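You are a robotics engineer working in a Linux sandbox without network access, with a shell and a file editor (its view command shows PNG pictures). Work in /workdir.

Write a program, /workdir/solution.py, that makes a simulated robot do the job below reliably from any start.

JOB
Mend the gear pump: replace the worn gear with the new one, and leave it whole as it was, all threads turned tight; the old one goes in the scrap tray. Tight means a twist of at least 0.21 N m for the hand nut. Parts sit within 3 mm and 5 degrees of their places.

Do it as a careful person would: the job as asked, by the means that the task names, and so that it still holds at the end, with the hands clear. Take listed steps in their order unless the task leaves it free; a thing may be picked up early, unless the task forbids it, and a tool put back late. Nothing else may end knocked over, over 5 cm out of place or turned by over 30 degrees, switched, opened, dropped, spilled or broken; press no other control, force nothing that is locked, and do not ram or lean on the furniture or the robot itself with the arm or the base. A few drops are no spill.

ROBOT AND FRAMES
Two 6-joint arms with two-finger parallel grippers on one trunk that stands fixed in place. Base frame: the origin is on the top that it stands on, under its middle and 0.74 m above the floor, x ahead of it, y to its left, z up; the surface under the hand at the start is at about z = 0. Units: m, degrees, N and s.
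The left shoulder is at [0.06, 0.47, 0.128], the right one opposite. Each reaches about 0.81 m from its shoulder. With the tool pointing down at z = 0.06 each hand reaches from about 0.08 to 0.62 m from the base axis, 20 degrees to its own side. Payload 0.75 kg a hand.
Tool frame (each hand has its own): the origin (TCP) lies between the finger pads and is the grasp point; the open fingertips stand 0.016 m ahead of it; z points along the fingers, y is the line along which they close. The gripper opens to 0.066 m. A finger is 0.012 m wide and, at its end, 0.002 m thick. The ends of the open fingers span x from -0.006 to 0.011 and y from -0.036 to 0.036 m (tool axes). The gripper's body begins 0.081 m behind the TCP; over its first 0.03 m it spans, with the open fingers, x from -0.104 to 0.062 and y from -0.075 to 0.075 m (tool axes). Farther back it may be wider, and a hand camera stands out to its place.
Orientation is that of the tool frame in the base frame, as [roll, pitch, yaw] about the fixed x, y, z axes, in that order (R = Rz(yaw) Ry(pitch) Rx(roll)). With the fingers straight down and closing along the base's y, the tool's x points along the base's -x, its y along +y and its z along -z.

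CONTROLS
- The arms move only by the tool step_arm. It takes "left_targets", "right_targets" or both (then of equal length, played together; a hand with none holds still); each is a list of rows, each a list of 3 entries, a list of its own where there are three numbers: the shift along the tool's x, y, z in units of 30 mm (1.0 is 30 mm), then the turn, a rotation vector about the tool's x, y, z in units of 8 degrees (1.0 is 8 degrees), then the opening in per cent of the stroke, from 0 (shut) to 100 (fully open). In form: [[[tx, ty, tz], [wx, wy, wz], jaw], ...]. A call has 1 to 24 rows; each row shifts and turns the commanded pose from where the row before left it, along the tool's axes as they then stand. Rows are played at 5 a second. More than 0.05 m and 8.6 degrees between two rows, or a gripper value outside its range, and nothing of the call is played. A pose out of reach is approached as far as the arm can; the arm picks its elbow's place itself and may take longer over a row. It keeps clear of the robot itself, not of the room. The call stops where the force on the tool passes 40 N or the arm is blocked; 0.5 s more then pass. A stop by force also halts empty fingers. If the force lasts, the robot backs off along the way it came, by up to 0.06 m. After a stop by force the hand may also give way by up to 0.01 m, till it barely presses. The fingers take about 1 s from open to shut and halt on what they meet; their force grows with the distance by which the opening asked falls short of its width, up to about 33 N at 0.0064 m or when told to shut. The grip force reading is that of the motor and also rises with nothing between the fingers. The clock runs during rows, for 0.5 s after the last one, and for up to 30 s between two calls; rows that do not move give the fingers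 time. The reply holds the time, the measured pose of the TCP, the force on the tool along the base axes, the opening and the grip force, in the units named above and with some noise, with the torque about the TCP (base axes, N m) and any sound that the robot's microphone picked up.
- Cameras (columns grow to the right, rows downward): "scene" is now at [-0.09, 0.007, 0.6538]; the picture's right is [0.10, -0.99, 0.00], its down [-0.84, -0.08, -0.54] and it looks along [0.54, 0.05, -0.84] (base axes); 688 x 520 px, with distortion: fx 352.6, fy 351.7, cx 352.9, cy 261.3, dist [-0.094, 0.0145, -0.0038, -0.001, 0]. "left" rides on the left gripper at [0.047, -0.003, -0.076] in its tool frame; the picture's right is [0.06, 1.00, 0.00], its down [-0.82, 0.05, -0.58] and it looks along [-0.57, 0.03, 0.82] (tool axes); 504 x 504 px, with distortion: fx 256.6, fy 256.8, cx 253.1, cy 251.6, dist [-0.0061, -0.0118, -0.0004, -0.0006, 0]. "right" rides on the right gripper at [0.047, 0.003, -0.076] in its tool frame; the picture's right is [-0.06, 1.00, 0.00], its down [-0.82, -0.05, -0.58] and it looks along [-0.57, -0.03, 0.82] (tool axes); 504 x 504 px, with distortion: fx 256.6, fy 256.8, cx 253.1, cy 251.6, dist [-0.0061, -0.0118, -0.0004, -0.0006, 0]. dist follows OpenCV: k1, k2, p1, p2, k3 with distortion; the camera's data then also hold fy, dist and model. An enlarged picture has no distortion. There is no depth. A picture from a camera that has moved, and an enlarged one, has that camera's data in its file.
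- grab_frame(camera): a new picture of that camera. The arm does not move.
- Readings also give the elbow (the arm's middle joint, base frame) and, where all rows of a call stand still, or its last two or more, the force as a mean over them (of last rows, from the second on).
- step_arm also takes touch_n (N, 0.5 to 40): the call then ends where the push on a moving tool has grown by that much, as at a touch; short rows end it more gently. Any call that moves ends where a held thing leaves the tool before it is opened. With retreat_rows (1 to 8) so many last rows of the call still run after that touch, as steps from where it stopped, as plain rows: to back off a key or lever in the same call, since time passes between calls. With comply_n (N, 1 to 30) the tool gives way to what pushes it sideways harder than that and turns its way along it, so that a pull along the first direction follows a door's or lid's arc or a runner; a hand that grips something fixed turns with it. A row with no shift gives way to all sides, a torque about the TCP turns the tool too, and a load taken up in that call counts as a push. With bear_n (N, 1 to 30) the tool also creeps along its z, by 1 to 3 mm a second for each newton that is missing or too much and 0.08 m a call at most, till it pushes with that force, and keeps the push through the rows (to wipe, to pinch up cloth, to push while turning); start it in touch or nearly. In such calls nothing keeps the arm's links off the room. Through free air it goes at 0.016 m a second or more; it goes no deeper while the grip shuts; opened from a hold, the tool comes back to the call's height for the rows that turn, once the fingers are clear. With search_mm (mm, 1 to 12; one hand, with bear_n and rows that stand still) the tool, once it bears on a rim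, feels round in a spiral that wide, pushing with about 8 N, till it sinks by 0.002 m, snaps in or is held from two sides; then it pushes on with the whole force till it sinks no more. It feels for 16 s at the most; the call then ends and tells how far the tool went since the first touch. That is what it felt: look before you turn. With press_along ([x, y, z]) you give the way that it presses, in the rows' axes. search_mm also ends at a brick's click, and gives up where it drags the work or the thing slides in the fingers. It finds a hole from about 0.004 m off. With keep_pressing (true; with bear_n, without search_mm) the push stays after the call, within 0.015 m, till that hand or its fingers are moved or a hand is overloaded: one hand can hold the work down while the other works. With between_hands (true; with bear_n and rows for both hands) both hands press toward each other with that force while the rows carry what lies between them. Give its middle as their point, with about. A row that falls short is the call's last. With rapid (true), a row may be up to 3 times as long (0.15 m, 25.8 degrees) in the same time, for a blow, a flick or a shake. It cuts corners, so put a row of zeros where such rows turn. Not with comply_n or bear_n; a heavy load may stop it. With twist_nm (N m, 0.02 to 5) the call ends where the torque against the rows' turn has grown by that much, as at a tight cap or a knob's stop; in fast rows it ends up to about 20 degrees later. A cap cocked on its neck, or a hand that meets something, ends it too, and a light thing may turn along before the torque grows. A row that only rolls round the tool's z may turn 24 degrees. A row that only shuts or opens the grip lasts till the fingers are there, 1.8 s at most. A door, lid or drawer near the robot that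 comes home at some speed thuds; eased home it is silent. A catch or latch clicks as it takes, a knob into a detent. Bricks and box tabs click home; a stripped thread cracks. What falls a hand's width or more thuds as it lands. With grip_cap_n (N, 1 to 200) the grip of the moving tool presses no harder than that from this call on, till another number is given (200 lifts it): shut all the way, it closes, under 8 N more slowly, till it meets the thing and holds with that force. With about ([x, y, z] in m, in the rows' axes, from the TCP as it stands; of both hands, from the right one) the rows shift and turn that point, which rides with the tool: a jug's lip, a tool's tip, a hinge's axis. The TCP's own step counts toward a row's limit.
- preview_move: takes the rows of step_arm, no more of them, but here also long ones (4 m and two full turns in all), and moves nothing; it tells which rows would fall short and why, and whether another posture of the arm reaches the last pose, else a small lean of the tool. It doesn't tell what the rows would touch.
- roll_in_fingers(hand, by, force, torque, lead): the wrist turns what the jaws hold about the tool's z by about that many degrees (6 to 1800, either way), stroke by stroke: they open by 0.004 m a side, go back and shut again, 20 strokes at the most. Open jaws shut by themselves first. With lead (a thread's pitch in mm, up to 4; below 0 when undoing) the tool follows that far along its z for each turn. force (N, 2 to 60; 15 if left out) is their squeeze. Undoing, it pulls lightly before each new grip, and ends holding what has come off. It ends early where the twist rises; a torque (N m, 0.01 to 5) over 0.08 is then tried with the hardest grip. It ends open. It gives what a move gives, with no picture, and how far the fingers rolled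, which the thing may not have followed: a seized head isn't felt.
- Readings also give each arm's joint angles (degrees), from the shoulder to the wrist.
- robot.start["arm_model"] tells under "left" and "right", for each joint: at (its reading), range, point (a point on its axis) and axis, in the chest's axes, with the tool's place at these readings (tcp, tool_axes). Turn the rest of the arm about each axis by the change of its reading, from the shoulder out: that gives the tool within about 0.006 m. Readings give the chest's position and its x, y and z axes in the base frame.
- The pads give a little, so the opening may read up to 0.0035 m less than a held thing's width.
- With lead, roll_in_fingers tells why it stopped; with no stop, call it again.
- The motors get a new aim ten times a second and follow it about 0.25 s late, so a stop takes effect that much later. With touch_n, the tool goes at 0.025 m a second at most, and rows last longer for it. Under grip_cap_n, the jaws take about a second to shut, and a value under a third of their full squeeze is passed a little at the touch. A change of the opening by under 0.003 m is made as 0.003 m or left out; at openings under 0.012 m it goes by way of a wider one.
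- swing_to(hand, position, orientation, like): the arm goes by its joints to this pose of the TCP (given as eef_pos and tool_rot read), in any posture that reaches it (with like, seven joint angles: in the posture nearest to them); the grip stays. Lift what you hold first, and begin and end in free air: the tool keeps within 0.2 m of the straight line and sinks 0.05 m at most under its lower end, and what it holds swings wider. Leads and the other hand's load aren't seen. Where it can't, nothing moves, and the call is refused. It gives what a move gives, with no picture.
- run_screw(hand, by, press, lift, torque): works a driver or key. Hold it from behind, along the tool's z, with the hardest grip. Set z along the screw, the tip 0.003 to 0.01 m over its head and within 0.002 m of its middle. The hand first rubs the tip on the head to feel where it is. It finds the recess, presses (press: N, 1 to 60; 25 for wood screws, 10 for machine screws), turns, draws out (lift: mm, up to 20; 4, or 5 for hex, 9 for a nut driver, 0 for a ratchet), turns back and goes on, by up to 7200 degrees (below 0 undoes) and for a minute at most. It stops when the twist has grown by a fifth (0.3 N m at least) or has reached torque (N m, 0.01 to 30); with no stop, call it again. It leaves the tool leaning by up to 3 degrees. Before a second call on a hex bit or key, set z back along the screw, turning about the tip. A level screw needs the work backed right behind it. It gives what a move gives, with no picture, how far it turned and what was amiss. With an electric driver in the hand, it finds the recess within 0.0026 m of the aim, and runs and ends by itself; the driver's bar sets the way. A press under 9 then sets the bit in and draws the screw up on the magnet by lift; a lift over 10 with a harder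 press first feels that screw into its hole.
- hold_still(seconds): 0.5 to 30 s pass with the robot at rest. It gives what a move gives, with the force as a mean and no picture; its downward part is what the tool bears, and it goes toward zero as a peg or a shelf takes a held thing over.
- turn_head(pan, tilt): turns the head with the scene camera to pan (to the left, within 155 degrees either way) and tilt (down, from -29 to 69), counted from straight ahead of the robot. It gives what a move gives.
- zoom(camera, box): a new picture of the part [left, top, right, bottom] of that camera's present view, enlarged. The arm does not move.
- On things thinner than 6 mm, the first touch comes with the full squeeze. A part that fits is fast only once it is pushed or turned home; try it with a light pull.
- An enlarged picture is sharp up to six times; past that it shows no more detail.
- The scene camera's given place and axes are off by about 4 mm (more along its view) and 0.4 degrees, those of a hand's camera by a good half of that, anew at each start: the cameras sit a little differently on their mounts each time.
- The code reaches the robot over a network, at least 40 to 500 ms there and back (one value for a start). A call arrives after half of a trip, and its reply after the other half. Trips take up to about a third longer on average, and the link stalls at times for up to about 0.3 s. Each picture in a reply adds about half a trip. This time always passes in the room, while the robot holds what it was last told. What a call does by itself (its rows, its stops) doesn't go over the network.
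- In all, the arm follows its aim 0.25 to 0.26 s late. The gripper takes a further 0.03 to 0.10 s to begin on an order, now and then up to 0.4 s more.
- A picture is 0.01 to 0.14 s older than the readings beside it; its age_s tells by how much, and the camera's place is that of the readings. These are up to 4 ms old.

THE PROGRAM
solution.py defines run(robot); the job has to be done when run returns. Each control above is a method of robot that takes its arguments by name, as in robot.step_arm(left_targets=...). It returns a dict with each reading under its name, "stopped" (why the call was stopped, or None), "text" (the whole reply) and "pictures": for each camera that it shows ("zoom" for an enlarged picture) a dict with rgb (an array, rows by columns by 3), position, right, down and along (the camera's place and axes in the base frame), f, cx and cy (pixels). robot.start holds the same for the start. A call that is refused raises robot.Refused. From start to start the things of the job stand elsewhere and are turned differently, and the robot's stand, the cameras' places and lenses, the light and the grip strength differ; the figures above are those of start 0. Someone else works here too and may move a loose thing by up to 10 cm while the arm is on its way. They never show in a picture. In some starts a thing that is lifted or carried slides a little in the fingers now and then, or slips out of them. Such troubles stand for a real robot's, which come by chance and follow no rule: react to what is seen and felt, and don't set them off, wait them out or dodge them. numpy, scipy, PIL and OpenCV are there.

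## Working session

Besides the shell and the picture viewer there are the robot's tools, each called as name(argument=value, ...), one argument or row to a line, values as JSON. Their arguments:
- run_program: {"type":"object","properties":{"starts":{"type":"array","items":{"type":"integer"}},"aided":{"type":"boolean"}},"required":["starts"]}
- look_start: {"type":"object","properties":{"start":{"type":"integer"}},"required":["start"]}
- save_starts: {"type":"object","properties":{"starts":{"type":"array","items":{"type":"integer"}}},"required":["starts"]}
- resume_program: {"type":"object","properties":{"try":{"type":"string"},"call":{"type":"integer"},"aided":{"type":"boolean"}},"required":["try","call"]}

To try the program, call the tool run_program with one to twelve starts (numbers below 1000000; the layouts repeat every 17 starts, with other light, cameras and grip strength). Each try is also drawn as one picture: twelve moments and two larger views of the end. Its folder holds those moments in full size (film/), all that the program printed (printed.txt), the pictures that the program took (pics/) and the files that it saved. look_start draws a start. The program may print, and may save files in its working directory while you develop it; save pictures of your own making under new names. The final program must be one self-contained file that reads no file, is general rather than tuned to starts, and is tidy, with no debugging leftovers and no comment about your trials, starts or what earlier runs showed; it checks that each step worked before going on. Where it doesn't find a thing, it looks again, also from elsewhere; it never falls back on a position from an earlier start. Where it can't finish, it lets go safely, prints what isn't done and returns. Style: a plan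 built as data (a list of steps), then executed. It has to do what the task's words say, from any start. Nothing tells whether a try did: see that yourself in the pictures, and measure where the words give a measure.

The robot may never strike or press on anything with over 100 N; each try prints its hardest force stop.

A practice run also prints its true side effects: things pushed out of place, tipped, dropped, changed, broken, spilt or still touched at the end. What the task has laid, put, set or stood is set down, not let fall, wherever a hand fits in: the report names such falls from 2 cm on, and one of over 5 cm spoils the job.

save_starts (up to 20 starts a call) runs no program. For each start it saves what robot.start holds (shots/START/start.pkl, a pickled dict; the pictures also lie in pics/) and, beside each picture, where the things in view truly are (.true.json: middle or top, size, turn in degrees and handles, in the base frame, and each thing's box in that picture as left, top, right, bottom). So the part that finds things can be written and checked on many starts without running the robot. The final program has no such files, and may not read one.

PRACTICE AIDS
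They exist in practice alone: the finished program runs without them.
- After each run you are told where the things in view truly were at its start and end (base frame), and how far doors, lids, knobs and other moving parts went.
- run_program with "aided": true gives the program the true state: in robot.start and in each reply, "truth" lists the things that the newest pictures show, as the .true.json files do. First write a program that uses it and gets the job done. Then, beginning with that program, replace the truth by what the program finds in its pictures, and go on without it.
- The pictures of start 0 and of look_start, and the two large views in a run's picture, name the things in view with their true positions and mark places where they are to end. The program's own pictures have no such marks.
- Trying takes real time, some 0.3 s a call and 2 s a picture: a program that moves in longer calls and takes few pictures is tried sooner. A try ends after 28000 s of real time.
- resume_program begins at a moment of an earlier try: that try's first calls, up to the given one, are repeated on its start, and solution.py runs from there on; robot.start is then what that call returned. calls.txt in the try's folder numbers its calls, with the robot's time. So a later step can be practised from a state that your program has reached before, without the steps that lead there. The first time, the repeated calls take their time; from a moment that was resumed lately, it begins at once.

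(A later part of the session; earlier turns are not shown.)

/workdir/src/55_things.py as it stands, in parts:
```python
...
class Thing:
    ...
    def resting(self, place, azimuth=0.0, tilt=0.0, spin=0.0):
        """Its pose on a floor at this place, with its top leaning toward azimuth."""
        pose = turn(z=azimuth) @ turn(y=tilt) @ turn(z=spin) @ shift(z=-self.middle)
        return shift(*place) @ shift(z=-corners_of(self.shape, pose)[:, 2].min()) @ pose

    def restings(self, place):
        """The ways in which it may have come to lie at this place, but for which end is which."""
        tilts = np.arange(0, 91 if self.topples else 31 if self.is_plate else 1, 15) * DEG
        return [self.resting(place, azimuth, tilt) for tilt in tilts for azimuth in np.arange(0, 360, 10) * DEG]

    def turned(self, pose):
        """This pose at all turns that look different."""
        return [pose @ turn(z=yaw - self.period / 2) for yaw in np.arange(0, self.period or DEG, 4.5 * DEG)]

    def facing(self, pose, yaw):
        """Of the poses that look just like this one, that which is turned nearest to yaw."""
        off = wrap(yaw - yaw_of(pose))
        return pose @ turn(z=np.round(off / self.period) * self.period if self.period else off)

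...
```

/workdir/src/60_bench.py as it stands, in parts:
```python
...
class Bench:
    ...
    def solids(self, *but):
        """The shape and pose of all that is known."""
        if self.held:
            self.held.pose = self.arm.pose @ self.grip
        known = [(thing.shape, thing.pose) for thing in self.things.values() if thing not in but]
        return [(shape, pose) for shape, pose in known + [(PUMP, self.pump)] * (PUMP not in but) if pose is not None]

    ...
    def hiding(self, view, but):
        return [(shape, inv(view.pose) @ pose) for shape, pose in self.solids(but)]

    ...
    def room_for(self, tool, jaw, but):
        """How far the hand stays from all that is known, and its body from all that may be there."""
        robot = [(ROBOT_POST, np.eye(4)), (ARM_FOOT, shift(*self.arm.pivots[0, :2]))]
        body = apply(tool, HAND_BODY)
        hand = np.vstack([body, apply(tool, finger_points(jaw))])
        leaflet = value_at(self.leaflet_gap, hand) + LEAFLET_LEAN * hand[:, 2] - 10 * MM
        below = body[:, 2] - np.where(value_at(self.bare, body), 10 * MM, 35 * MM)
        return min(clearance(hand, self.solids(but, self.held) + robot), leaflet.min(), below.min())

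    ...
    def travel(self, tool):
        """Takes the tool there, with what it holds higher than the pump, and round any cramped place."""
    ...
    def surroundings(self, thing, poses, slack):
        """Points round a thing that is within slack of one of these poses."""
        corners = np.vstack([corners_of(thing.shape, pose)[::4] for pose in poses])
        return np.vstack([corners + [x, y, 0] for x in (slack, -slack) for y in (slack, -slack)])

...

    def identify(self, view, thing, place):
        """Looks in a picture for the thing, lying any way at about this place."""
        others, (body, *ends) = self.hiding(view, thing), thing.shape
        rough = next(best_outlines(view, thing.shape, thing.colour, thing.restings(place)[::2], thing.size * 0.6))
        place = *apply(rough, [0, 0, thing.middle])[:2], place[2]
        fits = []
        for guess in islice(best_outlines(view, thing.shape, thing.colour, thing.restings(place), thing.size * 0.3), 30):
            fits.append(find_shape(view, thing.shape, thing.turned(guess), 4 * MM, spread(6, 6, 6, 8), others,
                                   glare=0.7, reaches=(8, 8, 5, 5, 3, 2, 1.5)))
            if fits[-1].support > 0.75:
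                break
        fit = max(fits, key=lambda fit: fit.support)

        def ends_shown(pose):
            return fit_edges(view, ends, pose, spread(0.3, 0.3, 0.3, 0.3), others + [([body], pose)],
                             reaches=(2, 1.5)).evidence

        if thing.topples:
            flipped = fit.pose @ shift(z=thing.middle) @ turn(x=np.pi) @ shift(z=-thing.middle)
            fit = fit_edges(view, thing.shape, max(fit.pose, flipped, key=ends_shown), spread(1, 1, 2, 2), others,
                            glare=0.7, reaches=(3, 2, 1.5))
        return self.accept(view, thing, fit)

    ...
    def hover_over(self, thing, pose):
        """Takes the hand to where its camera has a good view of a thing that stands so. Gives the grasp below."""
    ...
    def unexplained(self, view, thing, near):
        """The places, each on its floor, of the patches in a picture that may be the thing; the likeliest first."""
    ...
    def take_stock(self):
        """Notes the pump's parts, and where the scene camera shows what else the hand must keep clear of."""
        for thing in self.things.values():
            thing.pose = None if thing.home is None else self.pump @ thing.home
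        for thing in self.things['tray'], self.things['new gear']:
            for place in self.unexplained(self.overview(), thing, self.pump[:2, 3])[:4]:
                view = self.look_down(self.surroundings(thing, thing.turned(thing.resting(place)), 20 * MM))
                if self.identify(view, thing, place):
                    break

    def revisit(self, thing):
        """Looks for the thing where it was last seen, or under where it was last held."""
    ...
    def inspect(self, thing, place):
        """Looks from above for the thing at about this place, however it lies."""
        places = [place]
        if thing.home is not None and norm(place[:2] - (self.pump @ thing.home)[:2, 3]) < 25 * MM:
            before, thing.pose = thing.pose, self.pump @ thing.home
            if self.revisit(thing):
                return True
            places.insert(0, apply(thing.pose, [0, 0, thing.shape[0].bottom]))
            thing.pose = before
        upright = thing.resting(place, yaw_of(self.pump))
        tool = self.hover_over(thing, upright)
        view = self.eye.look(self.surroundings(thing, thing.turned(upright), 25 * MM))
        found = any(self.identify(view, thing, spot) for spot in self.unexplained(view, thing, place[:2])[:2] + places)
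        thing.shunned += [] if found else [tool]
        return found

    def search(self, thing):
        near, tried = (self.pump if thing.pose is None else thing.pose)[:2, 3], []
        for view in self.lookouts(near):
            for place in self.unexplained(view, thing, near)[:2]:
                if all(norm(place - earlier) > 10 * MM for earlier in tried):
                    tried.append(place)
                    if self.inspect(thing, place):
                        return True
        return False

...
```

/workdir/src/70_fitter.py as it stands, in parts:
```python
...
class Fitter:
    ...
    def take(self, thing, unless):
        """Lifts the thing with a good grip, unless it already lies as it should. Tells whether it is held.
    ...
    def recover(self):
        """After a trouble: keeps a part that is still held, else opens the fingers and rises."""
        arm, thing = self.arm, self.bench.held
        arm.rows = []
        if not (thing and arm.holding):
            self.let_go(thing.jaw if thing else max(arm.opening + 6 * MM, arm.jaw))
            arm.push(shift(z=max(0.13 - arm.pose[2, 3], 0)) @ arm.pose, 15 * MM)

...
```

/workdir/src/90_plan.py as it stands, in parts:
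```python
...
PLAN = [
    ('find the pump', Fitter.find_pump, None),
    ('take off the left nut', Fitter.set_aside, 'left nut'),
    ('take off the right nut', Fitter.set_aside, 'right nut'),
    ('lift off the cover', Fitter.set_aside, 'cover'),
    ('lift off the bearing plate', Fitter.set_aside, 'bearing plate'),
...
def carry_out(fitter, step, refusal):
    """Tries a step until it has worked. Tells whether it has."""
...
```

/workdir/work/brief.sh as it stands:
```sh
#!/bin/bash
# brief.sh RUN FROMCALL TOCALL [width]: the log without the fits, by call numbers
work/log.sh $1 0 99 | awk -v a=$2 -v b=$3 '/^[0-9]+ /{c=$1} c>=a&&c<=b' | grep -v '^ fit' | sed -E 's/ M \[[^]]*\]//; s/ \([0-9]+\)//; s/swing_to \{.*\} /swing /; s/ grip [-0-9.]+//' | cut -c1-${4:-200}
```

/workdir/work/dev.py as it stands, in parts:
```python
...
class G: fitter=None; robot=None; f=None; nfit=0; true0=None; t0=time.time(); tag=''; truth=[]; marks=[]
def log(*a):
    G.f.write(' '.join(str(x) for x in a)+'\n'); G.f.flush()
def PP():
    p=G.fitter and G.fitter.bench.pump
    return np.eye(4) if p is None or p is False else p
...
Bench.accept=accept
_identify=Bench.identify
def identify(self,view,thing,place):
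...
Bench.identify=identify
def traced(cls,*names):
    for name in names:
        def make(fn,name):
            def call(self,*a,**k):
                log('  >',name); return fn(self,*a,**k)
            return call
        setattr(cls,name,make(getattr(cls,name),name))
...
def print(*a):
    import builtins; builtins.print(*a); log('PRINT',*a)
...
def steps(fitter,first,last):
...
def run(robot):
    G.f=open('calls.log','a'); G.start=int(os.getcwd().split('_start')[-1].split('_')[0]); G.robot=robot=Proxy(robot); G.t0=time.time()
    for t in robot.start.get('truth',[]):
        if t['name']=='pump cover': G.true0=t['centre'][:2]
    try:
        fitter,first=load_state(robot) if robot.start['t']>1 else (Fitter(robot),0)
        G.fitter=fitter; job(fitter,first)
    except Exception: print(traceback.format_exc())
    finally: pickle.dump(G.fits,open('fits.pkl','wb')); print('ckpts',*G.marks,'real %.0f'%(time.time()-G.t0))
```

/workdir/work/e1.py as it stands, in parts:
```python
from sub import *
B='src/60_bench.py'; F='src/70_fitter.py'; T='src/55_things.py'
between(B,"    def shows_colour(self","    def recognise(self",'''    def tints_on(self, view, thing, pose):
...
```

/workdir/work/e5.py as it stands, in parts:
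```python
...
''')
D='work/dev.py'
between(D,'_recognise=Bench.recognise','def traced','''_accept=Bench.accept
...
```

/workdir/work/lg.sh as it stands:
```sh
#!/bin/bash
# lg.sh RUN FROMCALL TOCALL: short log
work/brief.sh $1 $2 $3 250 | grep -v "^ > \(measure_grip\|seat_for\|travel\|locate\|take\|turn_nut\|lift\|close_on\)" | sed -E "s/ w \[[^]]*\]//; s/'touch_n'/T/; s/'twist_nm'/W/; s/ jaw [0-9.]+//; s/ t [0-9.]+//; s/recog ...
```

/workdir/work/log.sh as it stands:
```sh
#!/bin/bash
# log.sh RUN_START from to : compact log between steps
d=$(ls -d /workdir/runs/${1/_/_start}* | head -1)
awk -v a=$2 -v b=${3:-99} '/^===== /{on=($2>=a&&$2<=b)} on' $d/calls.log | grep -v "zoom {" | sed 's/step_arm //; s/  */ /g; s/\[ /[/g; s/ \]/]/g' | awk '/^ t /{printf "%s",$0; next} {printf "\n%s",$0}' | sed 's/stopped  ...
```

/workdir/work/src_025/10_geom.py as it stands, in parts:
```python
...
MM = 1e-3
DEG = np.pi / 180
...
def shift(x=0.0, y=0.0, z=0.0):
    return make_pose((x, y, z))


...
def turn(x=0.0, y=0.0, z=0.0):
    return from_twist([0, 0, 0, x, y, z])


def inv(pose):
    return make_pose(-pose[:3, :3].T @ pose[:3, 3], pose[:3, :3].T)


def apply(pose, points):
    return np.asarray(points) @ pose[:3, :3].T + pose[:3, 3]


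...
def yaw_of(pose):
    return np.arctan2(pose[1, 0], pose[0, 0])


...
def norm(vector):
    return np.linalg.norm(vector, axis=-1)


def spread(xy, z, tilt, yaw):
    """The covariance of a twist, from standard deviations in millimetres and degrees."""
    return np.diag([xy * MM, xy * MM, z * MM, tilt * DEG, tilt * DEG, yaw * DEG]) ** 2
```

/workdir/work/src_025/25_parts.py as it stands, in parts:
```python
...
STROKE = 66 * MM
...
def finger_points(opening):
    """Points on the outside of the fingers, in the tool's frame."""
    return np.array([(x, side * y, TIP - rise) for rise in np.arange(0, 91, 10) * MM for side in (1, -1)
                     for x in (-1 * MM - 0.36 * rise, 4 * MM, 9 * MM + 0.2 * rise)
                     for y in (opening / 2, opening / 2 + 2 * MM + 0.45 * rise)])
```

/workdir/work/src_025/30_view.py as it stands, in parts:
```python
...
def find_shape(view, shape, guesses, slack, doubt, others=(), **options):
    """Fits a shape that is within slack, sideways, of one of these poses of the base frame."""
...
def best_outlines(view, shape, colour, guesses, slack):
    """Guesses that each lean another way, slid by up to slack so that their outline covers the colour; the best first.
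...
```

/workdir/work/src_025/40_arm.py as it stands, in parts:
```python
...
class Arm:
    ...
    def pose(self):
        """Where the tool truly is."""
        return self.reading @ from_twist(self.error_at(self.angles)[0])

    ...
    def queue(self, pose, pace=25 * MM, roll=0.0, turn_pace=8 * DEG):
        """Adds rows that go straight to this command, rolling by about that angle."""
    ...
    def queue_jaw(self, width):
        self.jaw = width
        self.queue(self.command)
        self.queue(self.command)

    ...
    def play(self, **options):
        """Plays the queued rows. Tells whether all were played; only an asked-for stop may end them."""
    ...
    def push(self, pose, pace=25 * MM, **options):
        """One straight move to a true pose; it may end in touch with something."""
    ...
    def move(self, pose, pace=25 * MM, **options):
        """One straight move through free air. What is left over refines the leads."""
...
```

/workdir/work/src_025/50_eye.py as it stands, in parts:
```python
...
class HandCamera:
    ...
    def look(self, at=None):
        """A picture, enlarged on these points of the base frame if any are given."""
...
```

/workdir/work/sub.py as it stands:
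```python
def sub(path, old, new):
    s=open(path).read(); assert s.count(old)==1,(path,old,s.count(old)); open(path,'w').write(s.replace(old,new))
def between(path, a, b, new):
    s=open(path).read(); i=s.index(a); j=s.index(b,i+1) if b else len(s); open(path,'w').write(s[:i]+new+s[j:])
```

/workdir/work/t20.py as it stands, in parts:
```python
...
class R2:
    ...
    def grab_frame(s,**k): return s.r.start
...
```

```bash
cd /workdir; cat > work/e2.py <<'E'
from sub import *
B='src/60_bench.py'; F='src/70_fitter.py'; T='src/55_things.py'
between(B,"    def identify(self","        def ends_shown",'''    def outlines_at(self, view, thing, place):
        """The likeliest ways, going by its colour, in which the thing lies at about this place."""
        rough = next(best_outlines(view, thing.shape, thing.colour, thing.restings(place)[::2], thing.size * 0.6))
        place = *apply(rough, [0, 0, thing.middle])[:2], place[2]
        return islice(best_outlines(view, thing.shape, thing.colour, thing.restings(place), thing.size * 0.3), 30)

    def identify(self, view, thing, guesses):
        """Looks in a picture for the thing, lying roughly in one of these ways."""
        others, (body, *ends), fits = self.hiding(view, thing), thing.shape, []
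        for guess in guesses:
            fits.append(find_shape(view, thing.shape, thing.turned(guess), 5 * MM, spread(6, 6, 6, 8), others,
                                   glare=0.7, reaches=(8, 8, 5, 5, 3, 2, 1.5)))
            if fits[-1].support > 0.75:
                break
        fit = max(fits, key=lambda fit: fit.support)

''')
sub(B,"if self.identify(view, thing, place):","if self.identify(view, thing, self.outlines_at(view, thing, place)):")
between(B,"        places = [place]\n","    def search(self",'''        if thing.home is not None and norm(place[:2] - (self.pump @ thing.home)[:2, 3]) < 25 * MM:
            before, thing.pose = thing.pose, self.pump @ thing.home
            if self.revisit(thing):
                return True
            view = self.eye.look(self.surroundings(thing, [thing.pose @ shift(z=thing.entry / 2)], 10 * MM))
            if self.identify(view, thing, thing.askew(thing.pose)):
                return True
            thing.pose = before
        upright = thing.resting(place, yaw_of(self.pump))
        tool = self.hover_over(thing, upright)
        view = self.eye.look(self.surroundings(thing, thing.turned(upright), 25 * MM))
        found = any(self.identify(view, thing, self.outlines_at(view, thing, spot))
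                    for spot in self.unexplained(view, thing, place[:2])[:2] + [place])
        thing.shunned += [] if found else [tool]
        return found

''')
sub(T,"    def turned(self, pose):",'''    def askew(self, seat):
        """The ways in which it may have jammed on falling back toward this seat."""
        middle = seat @ shift(z=self.middle + self.entry / 2)
        return [middle @ turn(*np.multiply((np.cos(way), np.sin(way)), ring * 12 * DEG)) @ shift(z=-self.middle)
                for ring in range(1, 5 if self.topples else 3) for way in np.arange(0, 360, 60 / ring) * DEG]

    def turned(self, pose):''')
D='work/dev.py'
between(D,"_identify=Bench.identify","def traced",'''_outlines=Bench.outlines_at
def outlines_at(self,view,thing,place):
    log('  > outlines',apply(inv(PP()),place)/MM); G.place=(next(k for k,v in self.things.items() if v is thing),place); return _outlines(self,view,thing,place)
Bench.outlines_at=outlines_at
_identify=Bench.identify
def identify(self,view,thing,guesses):
    log('  > identify first fit',G.nfit+1)
    try: return _identify(self,view,thing,guesses)
    finally: G.place=None
G.place=None
Bench.identify=identify
''')
E
work/py work/e2.py; cat > work/j6.py <<'E'
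ATTEMPTS=4
def drop(f,thing,dx,dy,dz):
    """fault injection: let go of the thing at an offset from where it is held"""
    a=f.arm; b=f.bench
    a.move(shift(dx*MM,dy*MM,dz*MM)@a.pose,7*MM); b.solids(); b.held=None; a.load=0
    a.queue_jaw(min(a.opening+8*MM,STROKE)); a.queue(a.command); a.play(); f.recover(); print('dropped',dx,dy,dz,'call',G.robot.n)
    G.robot.grab_frame(camera='left')
    print('   ',[(t['name'],np.round(apply(inv(PP()),t['centre'])/MM),t.get('tilt')) for t in G.truth if t['name']=='worn gear'])
def job(fitter,first):
    b=fitter.bench; g=b.things['worn gear']
    for off in [(0,2,0),(-3,-3,3),(4,0,0),(0,-10,5),None]:
        if not carry_out(fitter,('take',lambda f,t:f.take(t,unless=lambda t:False),'worn gear'),G.robot.Refused): return
        print('held at call',G.robot.n,'t',G.robot.t)
        if off is None: break
        b.travel(b.pump@g.home@shift(z=42*MM)@turn(z=yaw_of(inv(b.pump)@g.facing(g.pose,yaw_of(g.pose))))@inv(b.grip))
        drop(fitter,g,*off)
    steps(fitter,7,8)
E
./mk j6
```

```text
1917 solution.py
```

resume_program(
  try="025_start41",
  call=167,
  aided=true,
)

```text
start 41: the program ran to its end; ended at 732 s after 236 calls; force stops 2, the hardest at 47 N; side effects: none; picture: runs/027_start41/film.png
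truly, at the start (base frame, m): new gear middle [0.187, 0.378, 0.025], turned -165.0 degrees; wear plate middle [0.26, 0.272, 0.052], turned -90.0 degrees; bearing plate middle [0.26, 0.272, 0.061], turned -90.0 degrees; pump cover middle [0.26, 0.272, 0.077], turned -90.0 degrees; hand nut middle [0.26, 0.318, 0.084], turned -90.0 degrees; hand nut middle [0.26, 0.226, 0.084], turned -90.0 degrees; scrap tray top [0.155, 0.102, 0.004], turned -121.0 degrees; stirrer gland middle [0.262, -0.669, 0.077], turned -90.0 degrees; stem thermometer middle [0.2, -0.669, 0.049], turned -90.0 degrees; leaflet middle [0.539, -0.308, 0.133], turned -90.0 degrees; leaflet middle [0.578, 0.197, 0.133], turned -78.0 degrees; paddle stirrer middle [0.475, -0.765, 0.09], turned -90.0 degrees; scrap tray middle [0.155, 0.102, 0.018], turned -121.0 degrees
truly, at the end (base frame, m): drive gear middle [0.26, 0.288, 0.04], turned -104.0 degrees; new gear middle [0.187, 0.378, 0.025], turned -165.0 degrees; wear plate middle [0.051, 0.259, 0.004], turned -119.0 degrees; bearing plate middle [0.364, 0.15, 0.005], turned -89.0 degrees; pump cover middle [0.146, 0.273, 0.011], turned -89.0 degrees; hand nut middle [0.083, 0.195, 0.009], turned -167.0 degrees; hand nut middle [0.273, 0.169, 0.009], turned -161.0 degrees; worn gear middle [0.154, 0.105, 0.029], turned -89.0 degrees; scrap tray top [0.155, 0.102, 0.004], turned -121.0 degrees; scrap tray middle [0.155, 0.102, 0.018], turned -121.0 degrees; centring ring middle [0.226, -0.052, 0.007], turned -90.0 degrees; centring ring middle [0.298, -0.052, 0.007], turned -90.0 degrees; hose nozzle middle [0.24, -0.122, 0.024], turned -90.0 degrees; vent plug middle [0.315, -0.118, 0.024], turned -90.0 degrees; centring ring middle [0.37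, -0.052, 0.007], turned -90.0 degrees; stirrer gland middle [0.262, -0.669, 0.077], turned -90.0 degrees
resuming at step 7 t 286.7 286.7
held at call 178 t 297.4
dropped 0 2 0 call 183
    [('worn gear', array([-12.,  -2.,  54.]), 35)]
take: stopped in row 3 (left hand): the held thing left the tool; the commanded pose is now the measured one
held at call 214 t 339.3
dropped -3 -3 3 call 219
    [('worn gear', array([-13.,  -7.,  54.]), 82)]
take: stopped in row 5 (left hand): the force on the tool passed its limit at 47 N (the readings are from after the stop); the commanded pose is now the measured one
take: stopped in row 3 (left hand): the force on the tool passed its limit at 44 N (the readings are from after the stop); the commanded pose is now the measured one
held at call 328 t 640.5
dropped 4 0 0 call 333
    [('worn gear', array([-9.,  0., 52.]), 20)]
held at call 348 t 661.8
dropped 0 -10 5 call 353
    [('worn gear', array([-10.,  -1.,  52.]), 38)]
held at call 387 t 710.9
ckpts 8@403 real 533
```

```bash
cd /workdir; work/lg.sh 027_41 219 330 | grep -v "TRUE\|swing\|grab_frame" | cut -c1-130 | head -150
```

```text
(no output)
```

```bash
cd /workdir; cat work/brief.sh; grep -n "^2[12][0-9] " runs/027_start41/calls.log | head -5 | cut -c1-100
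```

```text
#!/bin/bash
# brief.sh RUN FROMCALL TOCALL [width]: the log without the fits, by call numbers
work/log.sh $1 0 99 | awk -v a=$2 -v b=$3 '/^[0-9]+ /{c=$1} c>=a&&c<=b' | grep -v '^ fit' | sed -E 's/ M \[[^]]*\]//; s/ \([0-9]+\)//; s/swing_to \{.*\} /swing /; s/ grip [-0-9.]+//' | cut -c1-${4:-200}
157:210 step_arm  rows 1 d [-0.74  0.93 -7.85] w [-1.02 -1.2   0.06] jaw 26.0
159:211 step_arm  rows 1 d [-0.5  -1.97 -0.79] w [ 0.13  0.2  -0.15] jaw 26.0
162:212 step_arm  rows 3 d [-1.36  2.24  1.8 ] w [ 0.04  0.15 -0.08] jaw 0.0
165:213 step_arm  rows 9 d [ -4.44   1.09 -43.47] w [-0.61 -1.09  0.45] jaw 0.0
168:214 zoom {'camera': 'left', 'box': [181, 125, 317, 260]}
```

```bash
cd /workdir; cat work/log.sh; sed -i '1i ===== 0 resumed' runs/027_start41/calls.log; sed -i "s/        G.fitter=fitter; job(fitter,first)/        G.fitter=fitter; first and log('===== 0 resumed'); job(fitter,first)/" work/dev.py; work/lg.sh 027_41 219 330 | grep -v "swing\|grab_frame" | cut -c1-130 | awk '/TRUE/{if($0==l)next;l=$0}1' | head -140
```

```text
#!/bin/bash
# log.sh RUN_START from to : compact log between steps
d=$(ls -d /workdir/runs/${1/_/_start}* | head -1)
awk -v a=$2 -v b=${3:-99} '/^===== /{on=($2>=a&&$2<=b)} on' $d/calls.log | grep -v "zoom {" | sed 's/step_arm //; s/  */ /g; s/\[ /[/g; s/ \]/]/g' | awk '/^ t /{printf "%s",$0; next} {printf "\n%s",$0}' | sed 's/stopped in row/row/; s/; the commanded.*//' | cut -c1-260; echo
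219 rows 3 d [-2.52 0.11 -24.91] F [1.6 0.1 -9.7] open 24.8 q5 -40.8 tip [-21.89 2.58 114.52] yaw 1.0 tilt [0.17 -0.09]
PRINT dropped -3 -3 3 call 219
PRINT [('worn gear', array([-13., -7., 54.]), 82)]
221 rows 5 d [4.13 0.43 -9.95] F [-1.2 -2. -9.3] open 24.8 q5 -41.8 tip [-17.44 2.77 123.5] yaw 0.6 tilt [0.91 0.72]
 rec worn gear False sup 0.22 tilt 2 [-15.96 -1.07 66.28]
 TRUE worn gear [-17. -6. 54.] yaw -197.0 tilt 82 [0.029, 0.079]
 rec worn gear False sup 0.30 tilt 2 [-15.32 0.89 40.12]
 > search
 > inspect
226 rows 5 d [0.45 1.25 25.04] F [0.2 -0.6 6.8] open 24.8 q5 -41.8 tip [-20.8 0.26 112.08] yaw 0.5 tilt [-0.62 -0.67]
 rec worn gear False sup 0.27 tilt 1 [-14.77 1.14 41.6]
 rec worn gear False sup 0.26 tilt 2 [-14.78 1.05 41.9]
 > identify first fit 44
 rec worn gear False sup 0.36 tilt 35 [-13.78 0.2 54.98]
231 rows 6 d [-11.19 -7.35 -32.22] F [1.2 0.9 -8.6] open 24.8 q5 -25.7 tip [-27.11 5.24 131.09] yaw 15.1 tilt [0.46 0.49]
 > outlines [-14.12 0.76 47.9]
 > identify first fit 107
 rec worn gear True sup 0.78 tilt 82 [-16.29 -4.64 57.86]
 > reach_round
233 rows 16 d [17.65 -12.56 17.18] F [-7.5 4.8 0.9] open 46.7 q5 -159.4 tip [-13.2 5.19 117.67] yaw -104.5 tilt [10.03 39.23]
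234 rows 3 d [24.94 -2.54 25.16] F [3.7 -0.8 21.] open 46.5 q5 -161.6 tip [-12.88 4.1 93.17] yaw -105.7 tilt [9.67 39.83]
 rec worn gear True sup 0.82 tilt 82 [-16.96 -5.58 52.]
236 rows 3 d [4.97 1.35 5.14] F [4.7 5.4 33.4] open 46.0 q5 -162.7 tip [-13.02 3.9 92.64] yaw -107.1 tilt [9.47 39.81]
237 rows 3 d [0.52 -0.26 1.35] F [1.8 9.4 35.6] open 46.0 q5 -162.9 tip [-12.92 3.58 92.52] yaw -107.4 tilt [9.47 39.75]
238 {T: 25} rows 10 d [22.11 -1.42 21.81] F [4.6 -0.2 2.8] open 46.5 q5 -164.6 tip [-12.5 3.13 91.99] yaw -109.6 tilt [9.05 39.8]
 STOP row 5 (left hand): the force on the tool passed its limit at 47 N (the readings are from after the stop)
PRINT take: row 5 (left hand): the force on the tool passed its limit at 47 N (the readings are from after the stop)
 > recover
 > let_go
240 rows 3 d [-0.11 0.16 0.27] F [2. 3.1 5.2] open 52.0 q5 -164.6 tip [-10.28 2.42 92.06] yaw -109.3 tilt [9.53 39.71]
241 rows 3 d [-23.19 1.85 -25.67] F [0.1 1. -8.2] open 52.5 q5 -163.0 tip [-10.34 2.35 114.7] yaw -108.7 tilt [9.66 39.62]
 > inspect
242 rows 16 d [3.71 -9.31 21.39] F [8.7 -8.5 1.7] open 48.5 q5 -42.2 tip [-20.12 0.2 101.46] yaw 0.4 tilt [0.47 0.58]
 rec worn gear False sup 0.25 tilt 2 [-14.89 0.94 42.47]
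 rec worn gear False sup 0.28 tilt 2 [-14.89 0.86 43.3]
 > identify first fit 144
 rec worn gear False sup 0.38 tilt 49 [-11.28 0.2 51.27]
247 rows 9 d [-6.23 2.5 -33.02] F [0.8 -1.4 -7.8] open 48.5 q5 31.6 tip [-16.41 -3.92 129.55] yaw 75.1 tilt [0.74 0.67]
 > outlines [-15.6 2.08 47.9]
 > identify first fit 207
 rec worn gear False sup 0.47 tilt 88 [-12.48 3.73 67.72]
 > outlines [-16.46 -3.66 47.9]
 > identify first fit 240
 rec worn gear False sup 0.44 tilt 79 [-9.79 -1.06 62.96]
 > search
 > inspect
250 rows 9 d [1.56 -2.17 33.03] F [2.2 0.1 5.9] open 48.5 q5 -42.0 tip [-19.68 -0.54 110.24] yaw 0.6 tilt [-0.62 -0.56]
 rec worn gear False sup 0.30 tilt 1 [-14.83 1.25 40.69]
 rec worn gear False sup 0.28 tilt 1 [-15.31 1.22 39.41]
 > identify first fit 276
 rec worn gear False sup 0.38 tilt 50 [-10.84 0.39 52.34]
255 rows 6 d [-11.11 -7.25 -32.17] F [-0.7 3.5 -7.4] open 48.5 q5 -25.5 tip [-27.85 6.03 131.] yaw 15.1 tilt [0.75 0.56]
 > outlines [-14.34 -1.42 47.9]
 > identify first fit 339
 rec worn gear True sup 0.78 tilt 83 [-15.98 -4.56 57.97]
 > reach_round
257 rows 11 d [-18.55 15.21 21.07] F [-5.4 3.6 2.5] open 48.5 q5 20.8 tip [-14.33 -0.22 111.38] yaw 75.5 tilt [8.45 32.94]
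258 rows 3 d [-21.78 3.17 30.15] F [4.6 -0.5 29.7] open 48.0 q5 18.3 tip [-14.76 -0.68 88.81] yaw 73.9 tilt [7.7 33.58]
 rec worn gear True sup 0.73 tilt 81 [-16.36 -5.76 54.57]
260 rows 3 d [-2.64 -1.12 4.09] F [5.2 -2.1 3.] open 48.3 q5 17.5 tip [-14.6 -1.07 88.68] yaw 73.0 tilt [7.57 33.34]
 STOP row 3 (left hand): the force on the tool passed its limit at 44 N (the readings are from after the stop)
PRINT take: row 3 (left hand): the force on the tool passed its limit at 44 N (the readings are from after the stop)
 > recover
 > let_go
262 rows 3 d [0.02 0.1 0.01] F [6.9 2.2 8.8] open 53.5 q5 17.4 tip [-11.96 -2. 88.85] yaw 73.0 tilt [8.06 33.2]
263 rows 3 d [20.54 -1.27 -30.76] F [0. 1.8 -8.5] open 54.5 q5 19.1 tip [-12.82 -1.4 114.9] yaw 73.6 tilt [8.2 33.1]
 > inspect
264 rows 12 d [-5.4 -7.7 23.83] F [8.3 -7.5 1.7] open 48.5 q5 -42.2 tip [-19.32 0.42 101.13] yaw 0.3 tilt [0.46 0.48]
 rec worn gear False sup 0.25 tilt 1 [-15.02 1.2 41.29]
 rec worn gear False sup 0.26 tilt 1 [-14.95 1.18 40.83]
 > identify first fit 371
 rec worn gear False sup 0.37 tilt 48 [-11.78 1. 50.44]
269 rows 10 d [-0.34 -4.15 -32.94] F [0.3 -1. -8.4] open 48.5 q5 -147.6 tip [-14.65 1.43 129.12] yaw -104.5 tilt [0.96 0.79]
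 > outlines [-18.41 -3.92 47.9]
 > identify first fit 434
 rec worn gear False sup 0.49 tilt 92 [-19.28 -9.28 68.34]
 > outlines [-15.86 -3.85 47.9]
 > identify first fit 467
 rec worn gear False sup 0.50 tilt 88 [-18.37 -5.37 68.42]
 > search
 > inspect
272 rows 10 d [-5.76 1.48 32.84] F [1.8 0.3 6.1] open 48.5 q5 -42.2 tip [-19.45 -1.45 108.48] yaw 0.3 tilt [-0.43 -0.65]
 rec worn gear False sup 0.27 tilt 2 [-15. 1.05 42.72]
 rec worn gear False sup 0.29 tilt 2 [-15.23 1.16 39.87]
 > identify first fit 503
 rec worn gear False sup 0.37 tilt 49 [-11. 0.27 52.45]
277 rows 6 d [-11.06 -7.06 -32.29] F [0.4 0.8 -8.1] open 48.5 q5 -25.4 tip [-27.64 4.9 130.12] yaw 15.2 tilt [0.87 0.49]
 > outlines [-14.28 -1.64 47.9]
 > identify first fit 566
 rec worn gear True sup 0.79 tilt 83 [-16.14 -4.86 57.75]
 > reach_round
279 rows 6 d [6.51 14.11 26.86] F [1.1 -0.4 5.9] open 57.5 q5 -12.6 tip [-19.8 -5.48 115.03] yaw 30.5 tilt [-0.41 -0.65]
280 rows 3 d [3.08 1.8 39.06] F [-0.2 -2.4 6.3] open 57.5 q5 -12.4 tip [-16.54 -3.06 76.37] yaw 31.0 tilt [0.33 0.4]
 rec worn gear True sup 0.70 tilt 80 [-16.22 -4.32 57.25]
282 rows 2 d [-6.19 -1.02 -16.28] F [0.8 0.6 -10.1] open 57.5 q5 -12.2 tip [-18.51 -4.62 78.31] yaw 31.1 tilt [0.2 0.2]
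283 {T: 25} rows 7 d [6.94 0.52 45.57] F [0.8 -0.2 17.] open 57.5 q5 -11.8 tip [-18.23 -2.01 49.08] yaw 31.2 tilt [0.32 0.17]
284 rows 1 d [-8.27 2.73 -7.69] F [-7. 7.7 0.4] open 57.5 q5 -11.5 tip [-20.46 -4.74 49.58] yaw 31.5 tilt [-0.15 -0.23]
285 rows 1 d [4.89 -0.65 -2.97] F [6.2 -8.1 -1.2] open 57.5 q5 -11.8 tip [-20.06 -5.21 49.56] yaw 31.5 tilt [-0.21 -0.14]
286 rows 3 d [-1.43 -0.46 2.32] F [1. -0.7 2.8] open 36.5 q5 -11.5 tip [-20.05 -4.94 49.48] yaw 31.5 tilt [-0.16 -0.23]
287 rows 4 d [-4.33 -0.88 -28.75] F [1.5 0.1 -10.3] open 36.5 q5 -11.3 tip [-20.68 -5.38 70.4] yaw 31.6 tilt [-0.27 -0.4]
 rec worn gear False sup 0.61 tilt 78 [-17.08 -4.13 78.03]
 TRUE worn gear [-18. -6. 75.] yaw -197.0 tilt 82 [0.05, 0.1]
 rec worn gear False sup 0.63 tilt 78 [-17.15 -4.24 78.28]
 > free_spot
 > lay_down
291 rows 19 d [113.91 -178.92 -2.14] F [1.7 -2.7 4.] open 36.5 q5 90.0 tip [-196.56 -17.71 48.76] yaw 101.7 tilt [24.18 -14.45]
 rec worn gear False sup 0.67 tilt 50 [-198.83 -12.59 53.87]
 TRUE worn gear [-197. -18. 55.] yaw -131.0 tilt 53 [0.023, 0.087]
 rec worn gear False sup 0.66 tilt 50 [-198.76 -12.57 53.45]
 TRUE worn gear [-197. -18. 55.] yaw -131.0 tilt 53 [0.022, 0.087]
294 rows 3 d [5.69 -2.47 13.96] F [-0.8 4.5 2.5] open 36.5 q5 90.6 tip [-193.22 -15.43 32.62] yaw 101.4 tilt [25.29 -13.86]
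295 {T: 8} rows 13 d [9.67 -12.34 30.07] F [0.7 -1.4 -1.6] open 34.0 q5 91.6 tip [-193. -15.11 13.98] yaw 101.1 tilt [25.53 -14.2]
 STOP row 9 (left hand): the force on the tool changed by as much as was asked
 > let_go
297 rows 3 d [0.59 0.21 1.49] F [-2.8 7.3 0.6] open 56.0 q5 91.6 tip [-193.02 -15. 13.98] yaw 101.1 tilt [25.53 -14.21]
298 rows 4 d [-18. 16.6 -48.74] F [0.6 1.4 -9.1] open 56.0 q5 89.6 tip [-191.76 -14.23 51.19] yaw 101.0 tilt [26.22 -13.98]
 > inspect
299 rows 17 d [-15.13 16.47 -21.47] F [5.8 -12.3 2.3] open 48.0 q5 -56.5 tip [-201.35 -5.79 85.] yaw -29.5 tilt [0.89 -0.08]
 > outlines [-201.47 -6.79 0.]
 > identify first fit 604
 rec worn gear True sup 0.87 tilt 47 [-198.58 -6.7 19.35]
 TRUE worn gear [-198. -9. 20.] yaw -136.0 tilt 47 [-0.015, 0.055]
 > reach_round
301 rows 9 d [25.96 0.97 -2.4] F [1.6 -2.8 4.9] open 45.0 q5 -72.5 tip [-194.56 -7.73 92.12] yaw -20.1 tilt [-23.88 8.22]
302 rows 3 d [21.6 0.35 34.73] F [0.6 -1.1 6.] open 45.0 q5 -76.7 tip [-191.15 -7.32 52.99] yaw -19.9 tilt [-23.48 8.59]
 rec worn gear True sup 0.95 tilt 47 [-198.65 -6.81 18.97]
304 rows 2 d [-13.67 4.52 -16.89] F [-0.6 -0.3 -8.7] open 45.0 q5 -76.7 tip [-192.54 -8.12 54.54] yaw -19.8 tilt [-23.55 8.88]
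305 {T: 25} rows 7 d [27.07 -3.91 42.39] F [0.8 -2.6 6.1] open 45.0 q5 -80.8 tip [-191.41 -7.46 23.3] yaw -19.8 tilt [-23.49 9.08]
306 rows 2 d [-13.47 5.94 -15.3] F [0.5 -0.9 -7.5] open 45.0 q5 -80.5 tip [-191.73 -9.4 23.84] yaw -19.7 tilt [-23.67 8.56]
307 rows 1 d [-1.95 -1.62 -0.92] F [2.5 -1.9 -6.5] open 45.0 q5 -80.4 tip [-193.12 -8.55 25.09] yaw -19.6 tilt [-23.87 8.57]
308 rows 3 d [7.95 -2.22 8.42] F [1.4 -1. 0.] open 10.7 q5 -80.7 tip [-193.38 -8.1 25.46] yaw -19.9 tilt [-23.9 8.73]
309 rows 4 d [-17.86 2.43 -27.25] F [-0.1 0.1 -8.9] open 10.7 q5 -78.5 tip [-194.82 -8.84 43.77] yaw -20.3 tilt [-23.91 8.77]
 rec worn gear True sup 0.94 tilt 47 [-201.54 -6.12 39.07]
 TRUE worn gear [-201. -8. 39.] yaw -137.0 tilt 47 [0.004, 0.074]
 > free_spot
 > lay_down
312 rows 19 d [178.04 54.15 -31.23] F [1.5 -2.2 5.7] open 10.7 q5 -48.9 tip [52.45 -115.02 70.1] yaw -0.3 tilt [19.43 -0.88]
 rec worn gear True sup 0.98 tilt 1 [51.69 -115.17 60.95]
 TRUE worn gear [52. -114. 62.] yaw -127.0 tilt 1 [0.037, 0.087]
314 rows 5 d [-5.77 -1.44 23.76] F [1.4 -2. 6.3] open 10.7 q5 -47.5 tip [54.87 -112.82 44.73] yaw -0.3 tilt [20.27 0.16]
```

```bash
cd /workdir; cat > work/e3.py <<'E'
from sub import *
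B='src/60_bench.py'
sub(B,'''        """How far the hand stays from all that is known, and its body from all that may be there."""''',
'''        """How far the hand, coming down, stays from all that is known, and its body from all that may be there."""''')
sub(B,'''        hand = np.vstack([body, apply(tool, finger_points(jaw))])''',
'''        hand = np.vstack([body] + [apply(shift(z=z * MM) @ tool, finger_points(jaw)) for z in (0, 12, 24, 36)])''')
E
work/py work/e3.py; cat > work/j7.py <<'E'
ATTEMPTS=6
DONE=set(); STEP=[0]
_lift=Fitter.lift
def lift(self):
    """fault injection: the first lift of each step ends with the part let fall"""
    a=self.arm; b=self.bench; z0=a.pose[2,3]; _lift(self)
    if STEP[0] in DONE or STEP[0] not in WHICH: return
    DONE.add(STEP[0]); rng=np.random.default_rng(G.start*100+STEP[0]); name=next(k for k,v in b.things.items() if v is b.held)
    dz=max(z0+rng.uniform(28,42)*MM-a.pose[2,3],0)
    a.push(shift(*rng.normal(0,1.5*MM,2),dz)@a.pose,7*MM)
    a.queue_jaw(min(a.opening+6*MM,STROKE)); a.play(); a.queue(shift(z=12*MM)@a.command); a.queue_jaw(0); a.play(); G.robot.grab_frame(camera='left')
    c=min([t for t in G.truth if name.split()[-1] in t['name'] and (name in t['name'] or 'nut' in name or 'cover' in name)] or [None],key=lambda t:t and norm(np.array(t['centre'])-a.pose[:3,3]))
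    print('  drop',name,'c%d'%G.robot.n,c and (np.round(apply(inv(PP()),c['centre'])/MM),c.get('tilt')))
Fitter.lift=lift
WHICH=range(1,14)
_print=print
def print(*a):
    (log if 'fingers hold nothing' in str(a[0]) else _print)(*a)
def job(fitter,first):
    for n in range(first,len(PLAN)):
        STEP[0]=n
        if not steps(fitter,n,n+1): break
E
./mk j7
```

```text
1922 solution.py
```

run_program(
  starts=[45,46,47,48],
  aided=true,
)

```text
start 45: the program ran to its end; ended at 538 s after 319 calls; force stops 0; side effects: none; picture: runs/028_start45/film.png
truly, at the start (base frame, m): new gear middle [0.352, 0.363, 0.025], turned -134.0 degrees; wear plate middle [0.26, 0.272, 0.052], turned -90.0 degrees; bearing plate middle [0.26, 0.272, 0.061], turned -90.0 degrees; pump cover middle [0.26, 0.272, 0.077], turned -90.0 degrees; hand nut middle [0.26, 0.318, 0.084], turned -90.0 degrees; hand nut middle [0.26, 0.226, 0.084], turned -90.0 degrees; scrap tray top [0.235, 0.084, 0.004], turned -59.0 degrees; stirrer gland middle [0.262, -0.669, 0.077], turned -90.0 degrees; stem thermometer middle [0.2, -0.669, 0.049], turned -90.0 degrees; leaflet middle [0.539, -0.308, 0.133], turned -90.0 degrees; leaflet middle [0.529, 0.142, 0.133], turned -86.0 degrees
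truly, at the end (base frame, m): drive gear middle [0.26, 0.287, 0.04], turned -90.0 degrees; new gear middle [0.352, 0.363, 0.025], turned -134.0 degrees; wear plate middle [0.248, 0.269, 0.089], turned -74.0 degrees; bearing plate middle [0.348, 0.166, 0.005], turned -91.0 degrees; pump cover middle [0.148, 0.223, 0.011], turned -90.0 degrees; hand nut middle [0.243, 0.377, 0.009], turned 170.0 degrees; hand nut middle [0.073, 0.267, 0.009], turned 130.0 degrees; worn gear middle [0.26, 0.256, 0.04], turned -72.0 degrees; scrap tray top [0.235, 0.084, 0.004], turned -59.0 degrees; scrap tray middle [0.235, 0.084, 0.018], turned -59.0 degrees; leaflet middle [0.529, 0.142, 0.133], turned -86.0 degrees; stirrer gland middle [0.262, -0.669, 0.077], turned -90.0 degrees; stem thermometer middle [0.2, -0.669, 0.049], turned -90.0 degrees; centring ring middle [0.226, -0.052, 0.007], turned -90.0 degrees; centring ring middle [0.298, -0.052, 0.007], turned -90.0 degrees; centring ring middle [0.37, -0.052, 0.007], turned -90.0 degrees
  drop left nut c41 (array([45., -1., 91.]), 0)
  drop right nut c105 (array([-47.,  -1.,  91.]), 0)
take off the right nut: stopped in row 10 (left hand): the held thing left the tool; the commanded pose is now the measured one
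  drop cover c163 (array([ 1., -1., 93.]), 12)
  drop bearing plate c203 (array([-1., -1., 61.]), 0)
  drop wear plate c240 (array([-2.,  4., 88.]), 13)
lift off the wear plate: a part is no longer where it was
lift off the wear plate: stopped in row 6 (left hand): the held thing left the tool; the commanded pose is now the measured one
lift off the wear plate: stopped in row 4 (left hand): the held thing left the tool; the commanded pose is now the measured one
lift off the wear plate: stopped in row 4 (left hand): the held thing left the tool; the commanded pose is now the measured one
lift off the wear plate: stopped in row 4 (left hand): the held thing left the tool; the commanded pose is now the measured one
step 5 lift off the wear plate FAILED call 319 t 538.4 real 637
ckpts 1@12 2@70 3@147 4@189 5@227 real 637

start 46: the program ran to its end; ended at 321 s after 114 calls; force stops 0; side effects: none; picture: runs/028_start46/film.png
truly, at the start (base frame, m): new gear middle [0.122, 0.2, 0.025], turned -38.0 degrees; wear plate middle [0.21, 0.222, 0.052], turned -90.0 degrees; bearing plate middle [0.21, 0.222, 0.061], turned -90.0 degrees; pump cover middle [0.21, 0.222, 0.077], turned -90.0 degrees; hand nut middle [0.21, 0.268, 0.084], turned -90.0 degrees; hand nut middle [0.21, 0.176, 0.084], turned -90.0 degrees; scrap tray top [0.202, 0.021, 0.004], turned -104.0 degrees; leaflet middle [0.489, -0.358, 0.133], turned -90.0 degrees; stirrer gland middle [0.212, -0.719, 0.077], turned -90.0 degrees; leaflet middle [0.511, 0.115, 0.133], turned -76.0 degrees; vacuum sensor middle [0.34, -0.172, 0.026], turned -90.0 degrees; vent plug middle [0.265, -0.168, 0.024], turned -90.0 degrees; hose nozzle middle [0.19, -0.172, 0.024], turned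 -90.0 degrees; paddle stirrer middle [0.425, -0.815, 0.09], turned -90.0 degrees
truly, at the end (base frame, m): new gear middle [0.122, 0.2, 0.025], turned -38.0 degrees; wear plate middle [0.21, 0.222, 0.052], turned -90.0 degrees; bearing plate middle [0.21, 0.222, 0.061], turned -90.0 degrees; pump cover middle [0.21, 0.222, 0.077], turned -90.0 degrees; hand nut middle [0.134, 0.378, 0.009], turned 26.0 degrees; hand nut middle [0.21, 0.176, 0.084], turned -90.0 degrees; scrap tray top [0.202, 0.021, 0.004], turned -104.0 degrees; scrap tray middle [0.202, 0.021, 0.018], turned -104.0 degrees; leaflet middle [0.511, 0.115, 0.133], turned -76.0 degrees; leaflet middle [0.489, -0.358, 0.133], turned -90.0 degrees; centring ring middle [0.248, -0.102, 0.007], turned -90.0 degrees; centring ring middle [0.32, -0.102, 0.007], turned -90.0 degrees; centring ring middle [0.176, -0.102, 0.007], turned -90.0 degrees; stirrer gland middle [0.212, -0.719, 0.077], turned -90.0 degrees; stem thermometer middle [0.15, -0.719, 0.049], turned -90.0 degrees; vent plug middle [0.265, -0.168, 0.024], turned -90.0 degrees
  drop left nut c42 (array([-48.,  -9.,  84.]), 0)
take off the left nut: a part is no longer where it was
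take off the left nut: a part is no longer where it was
take off the left nut: a part is no longer where it was
take off the left nut: a part is no longer where it was
take off the left nut: a part is no longer where it was
step 1 take off the left nut FAILED call 114 t 320.4 real 392
ckpts 1@12 real 392

start 47: the program ran to its end; ended at 871 s after 491 calls; force stops 0; side effects: none; picture: runs/028_start47/film.png
truly, at the start (base frame, m): new gear middle [0.095, 0.33, 0.025], turned -78.0 degrees; wear plate middle [0.21, 0.222, 0.052], turned -90.0 degrees; bearing plate middle [0.21, 0.222, 0.061], turned -90.0 degrees; pump cover middle [0.21, 0.222, 0.077], turned -90.0 degrees; hand nut middle [0.21, 0.268, 0.084], turned -90.0 degrees; hand nut middle [0.21, 0.176, 0.084], turned -90.0 degrees; scrap tray top [0.154, 0.021, 0.004], turned -78.0 degrees; leaflet middle [0.489, -0.358, 0.133], turned -90.0 degrees; leaflet middle [0.506, 0.113, 0.133], turned -101.0 degrees; vacuum sensor middle [0.34, -0.172, 0.026], turned -90.0 degrees; vent plug middle [0.265, -0.168, 0.024], turned -90.0 degrees; hose nozzle middle [0.19, -0.172, 0.024], turned -90.0 degrees
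truly, at the end (base frame, m): new gear middle [0.21, 0.206, 0.04], turned 41.0 degrees; wear plate middle [0.366, 0.275, 0.009], turned -83.0 degrees; bearing plate middle [0.415, 0.202, 0.005], turned -105.0 degrees; pump cover middle [0.097, 0.202, 0.011], turned -90.0 degrees; hand nut middle [0.33, 0.122, 0.009], turned -119.0 degrees; worn gear middle [0.153, 0.021, 0.029], turned 38.0 degrees; scrap tray top [0.154, 0.021, 0.004], turned -78.0 degrees; scrap tray middle [0.154, 0.021, 0.018], turned -78.0 degrees; centring ring middle [0.176, -0.102, 0.007], turned -90.0 degrees; leaflet middle [0.489, -0.358, 0.133], turned -90.0 degrees; centring ring middle [0.248, -0.102, 0.007], turned -90.0 degrees; centring ring middle [0.32, -0.102, 0.007], turned -90.0 degrees; hose nozzle middle [0.19, -0.172, 0.024], turned -90.0 degrees; vent plug middle [0.265, -0.168, 0.024], turned -90.0 degrees; vacuum sensor middle [0.34, -0.172, 0.026], turned -90.0 degrees; leaflet middle [0.536, 0.103, 0.133], turned -105.0 degrees
  drop left nut c43 (array([-51.,   7.,  84.]), 0)
  drop right nut c94 (array([ -70., -153.,    9.]), 0)
take off the right nut: a part is no longer where it was
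lift off the cover: stopped in row 7 (left hand): the held thing left the tool; the commanded pose is now the measured one
  drop cover c150 (array([ -8.,   7., 105.]), 0)
  drop bearing plate c188 (array([ -26., -199.,    5.]), 180)
  drop wear plate c213 (array([  47., -150.,    9.]), 7)
  drop worn gear c249 (array([-20.,   7.,  54.]), 41)
  drop new gear c341 (array([38., 81., 18.]), 90)
put back the wear plate: a part is no longer where it was
put back the wear plate: a part is no longer where it was
put back the wear plate: a part is no longer where it was
put back the wear plate: a part is no longer where it was
put back the wear plate: a part is no longer where it was
put back the wear plate: a part is no longer where it was
step 9 put back the wear plate FAILED call 491 t 871.0 real 1020
ckpts 1@12 2@55 3@122 4@174 5@198 6@227 7@234 8@328 9@439 real 1020

start 48: the program ran to its end; ended at 400 s after 244 calls; force stops 5, the hardest at 56 N; side effects: none; picture: runs/028_start48/film.png
truly, at the start (base frame, m): new gear middle [0.377, 0.204, 0.025], turned 109.0 degrees; wear plate middle [0.26, 0.272, 0.052], turned -90.0 degrees; bearing plate middle [0.26, 0.272, 0.061], turned -90.0 degrees; pump cover middle [0.26, 0.272, 0.077], turned -90.0 degrees; hand nut middle [0.26, 0.318, 0.084], turned -90.0 degrees; hand nut middle [0.26, 0.226, 0.084], turned -90.0 degrees; scrap tray top [0.161, 0.097, 0.004], turned -102.0 degrees; stirrer gland middle [0.262, -0.669, 0.077], turned -90.0 degrees; stem thermometer middle [0.2, -0.669, 0.049], turned -90.0 degrees; leaflet middle [0.539, -0.308, 0.133], turned -90.0 degrees; leaflet middle [0.55, 0.219, 0.133], turned -86.0 degrees
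truly, at the end (base frame, m): 
  drop left nut c45 (array([46., -4., 91.]), 0)
  drop right nut c103 (array([-95.,  56.,  17.]), 115)
  drop cover c130 (array([-0., -4., 77.]), 0)
  drop bearing plate c168 (array([-0., -4., 61.]), 0)
  drop wear plate c205 (array([-0., -4., 52.]), 0)
lift off the wear plate: stopped in row 4 (left hand): the force on the tool passed its limit at 53 N (the readings are from after the stop); the commanded pose is now the measured one
lift off the wear plate: stopped in row 3 (left hand): the force on the tool passed its limit at 40 N (the readings are from after the stop); the commanded pose is now the measured one
lift off the wear plate: stopped in row 3 (left hand): the force on the tool passed its limit at 56 N (the readings are from after the stop); the commanded pose is now the measured one
lift off the wear plate: stopped in row 3 (left hand): the force on the tool passed its limit at 40 N (the readings are from after the stop); the commanded pose is now the measured one
lift off the wear plate: stopped in row 3 (left hand): the force on the tool passed its limit at 56 N (the readings are from after the stop); the commanded pose is now the measured one
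step 5 lift off the wear plate FAILED call 244 t 400.3 real 452
ckpts 1@12 2@73 3@115 4@155 5@192 real 452
```

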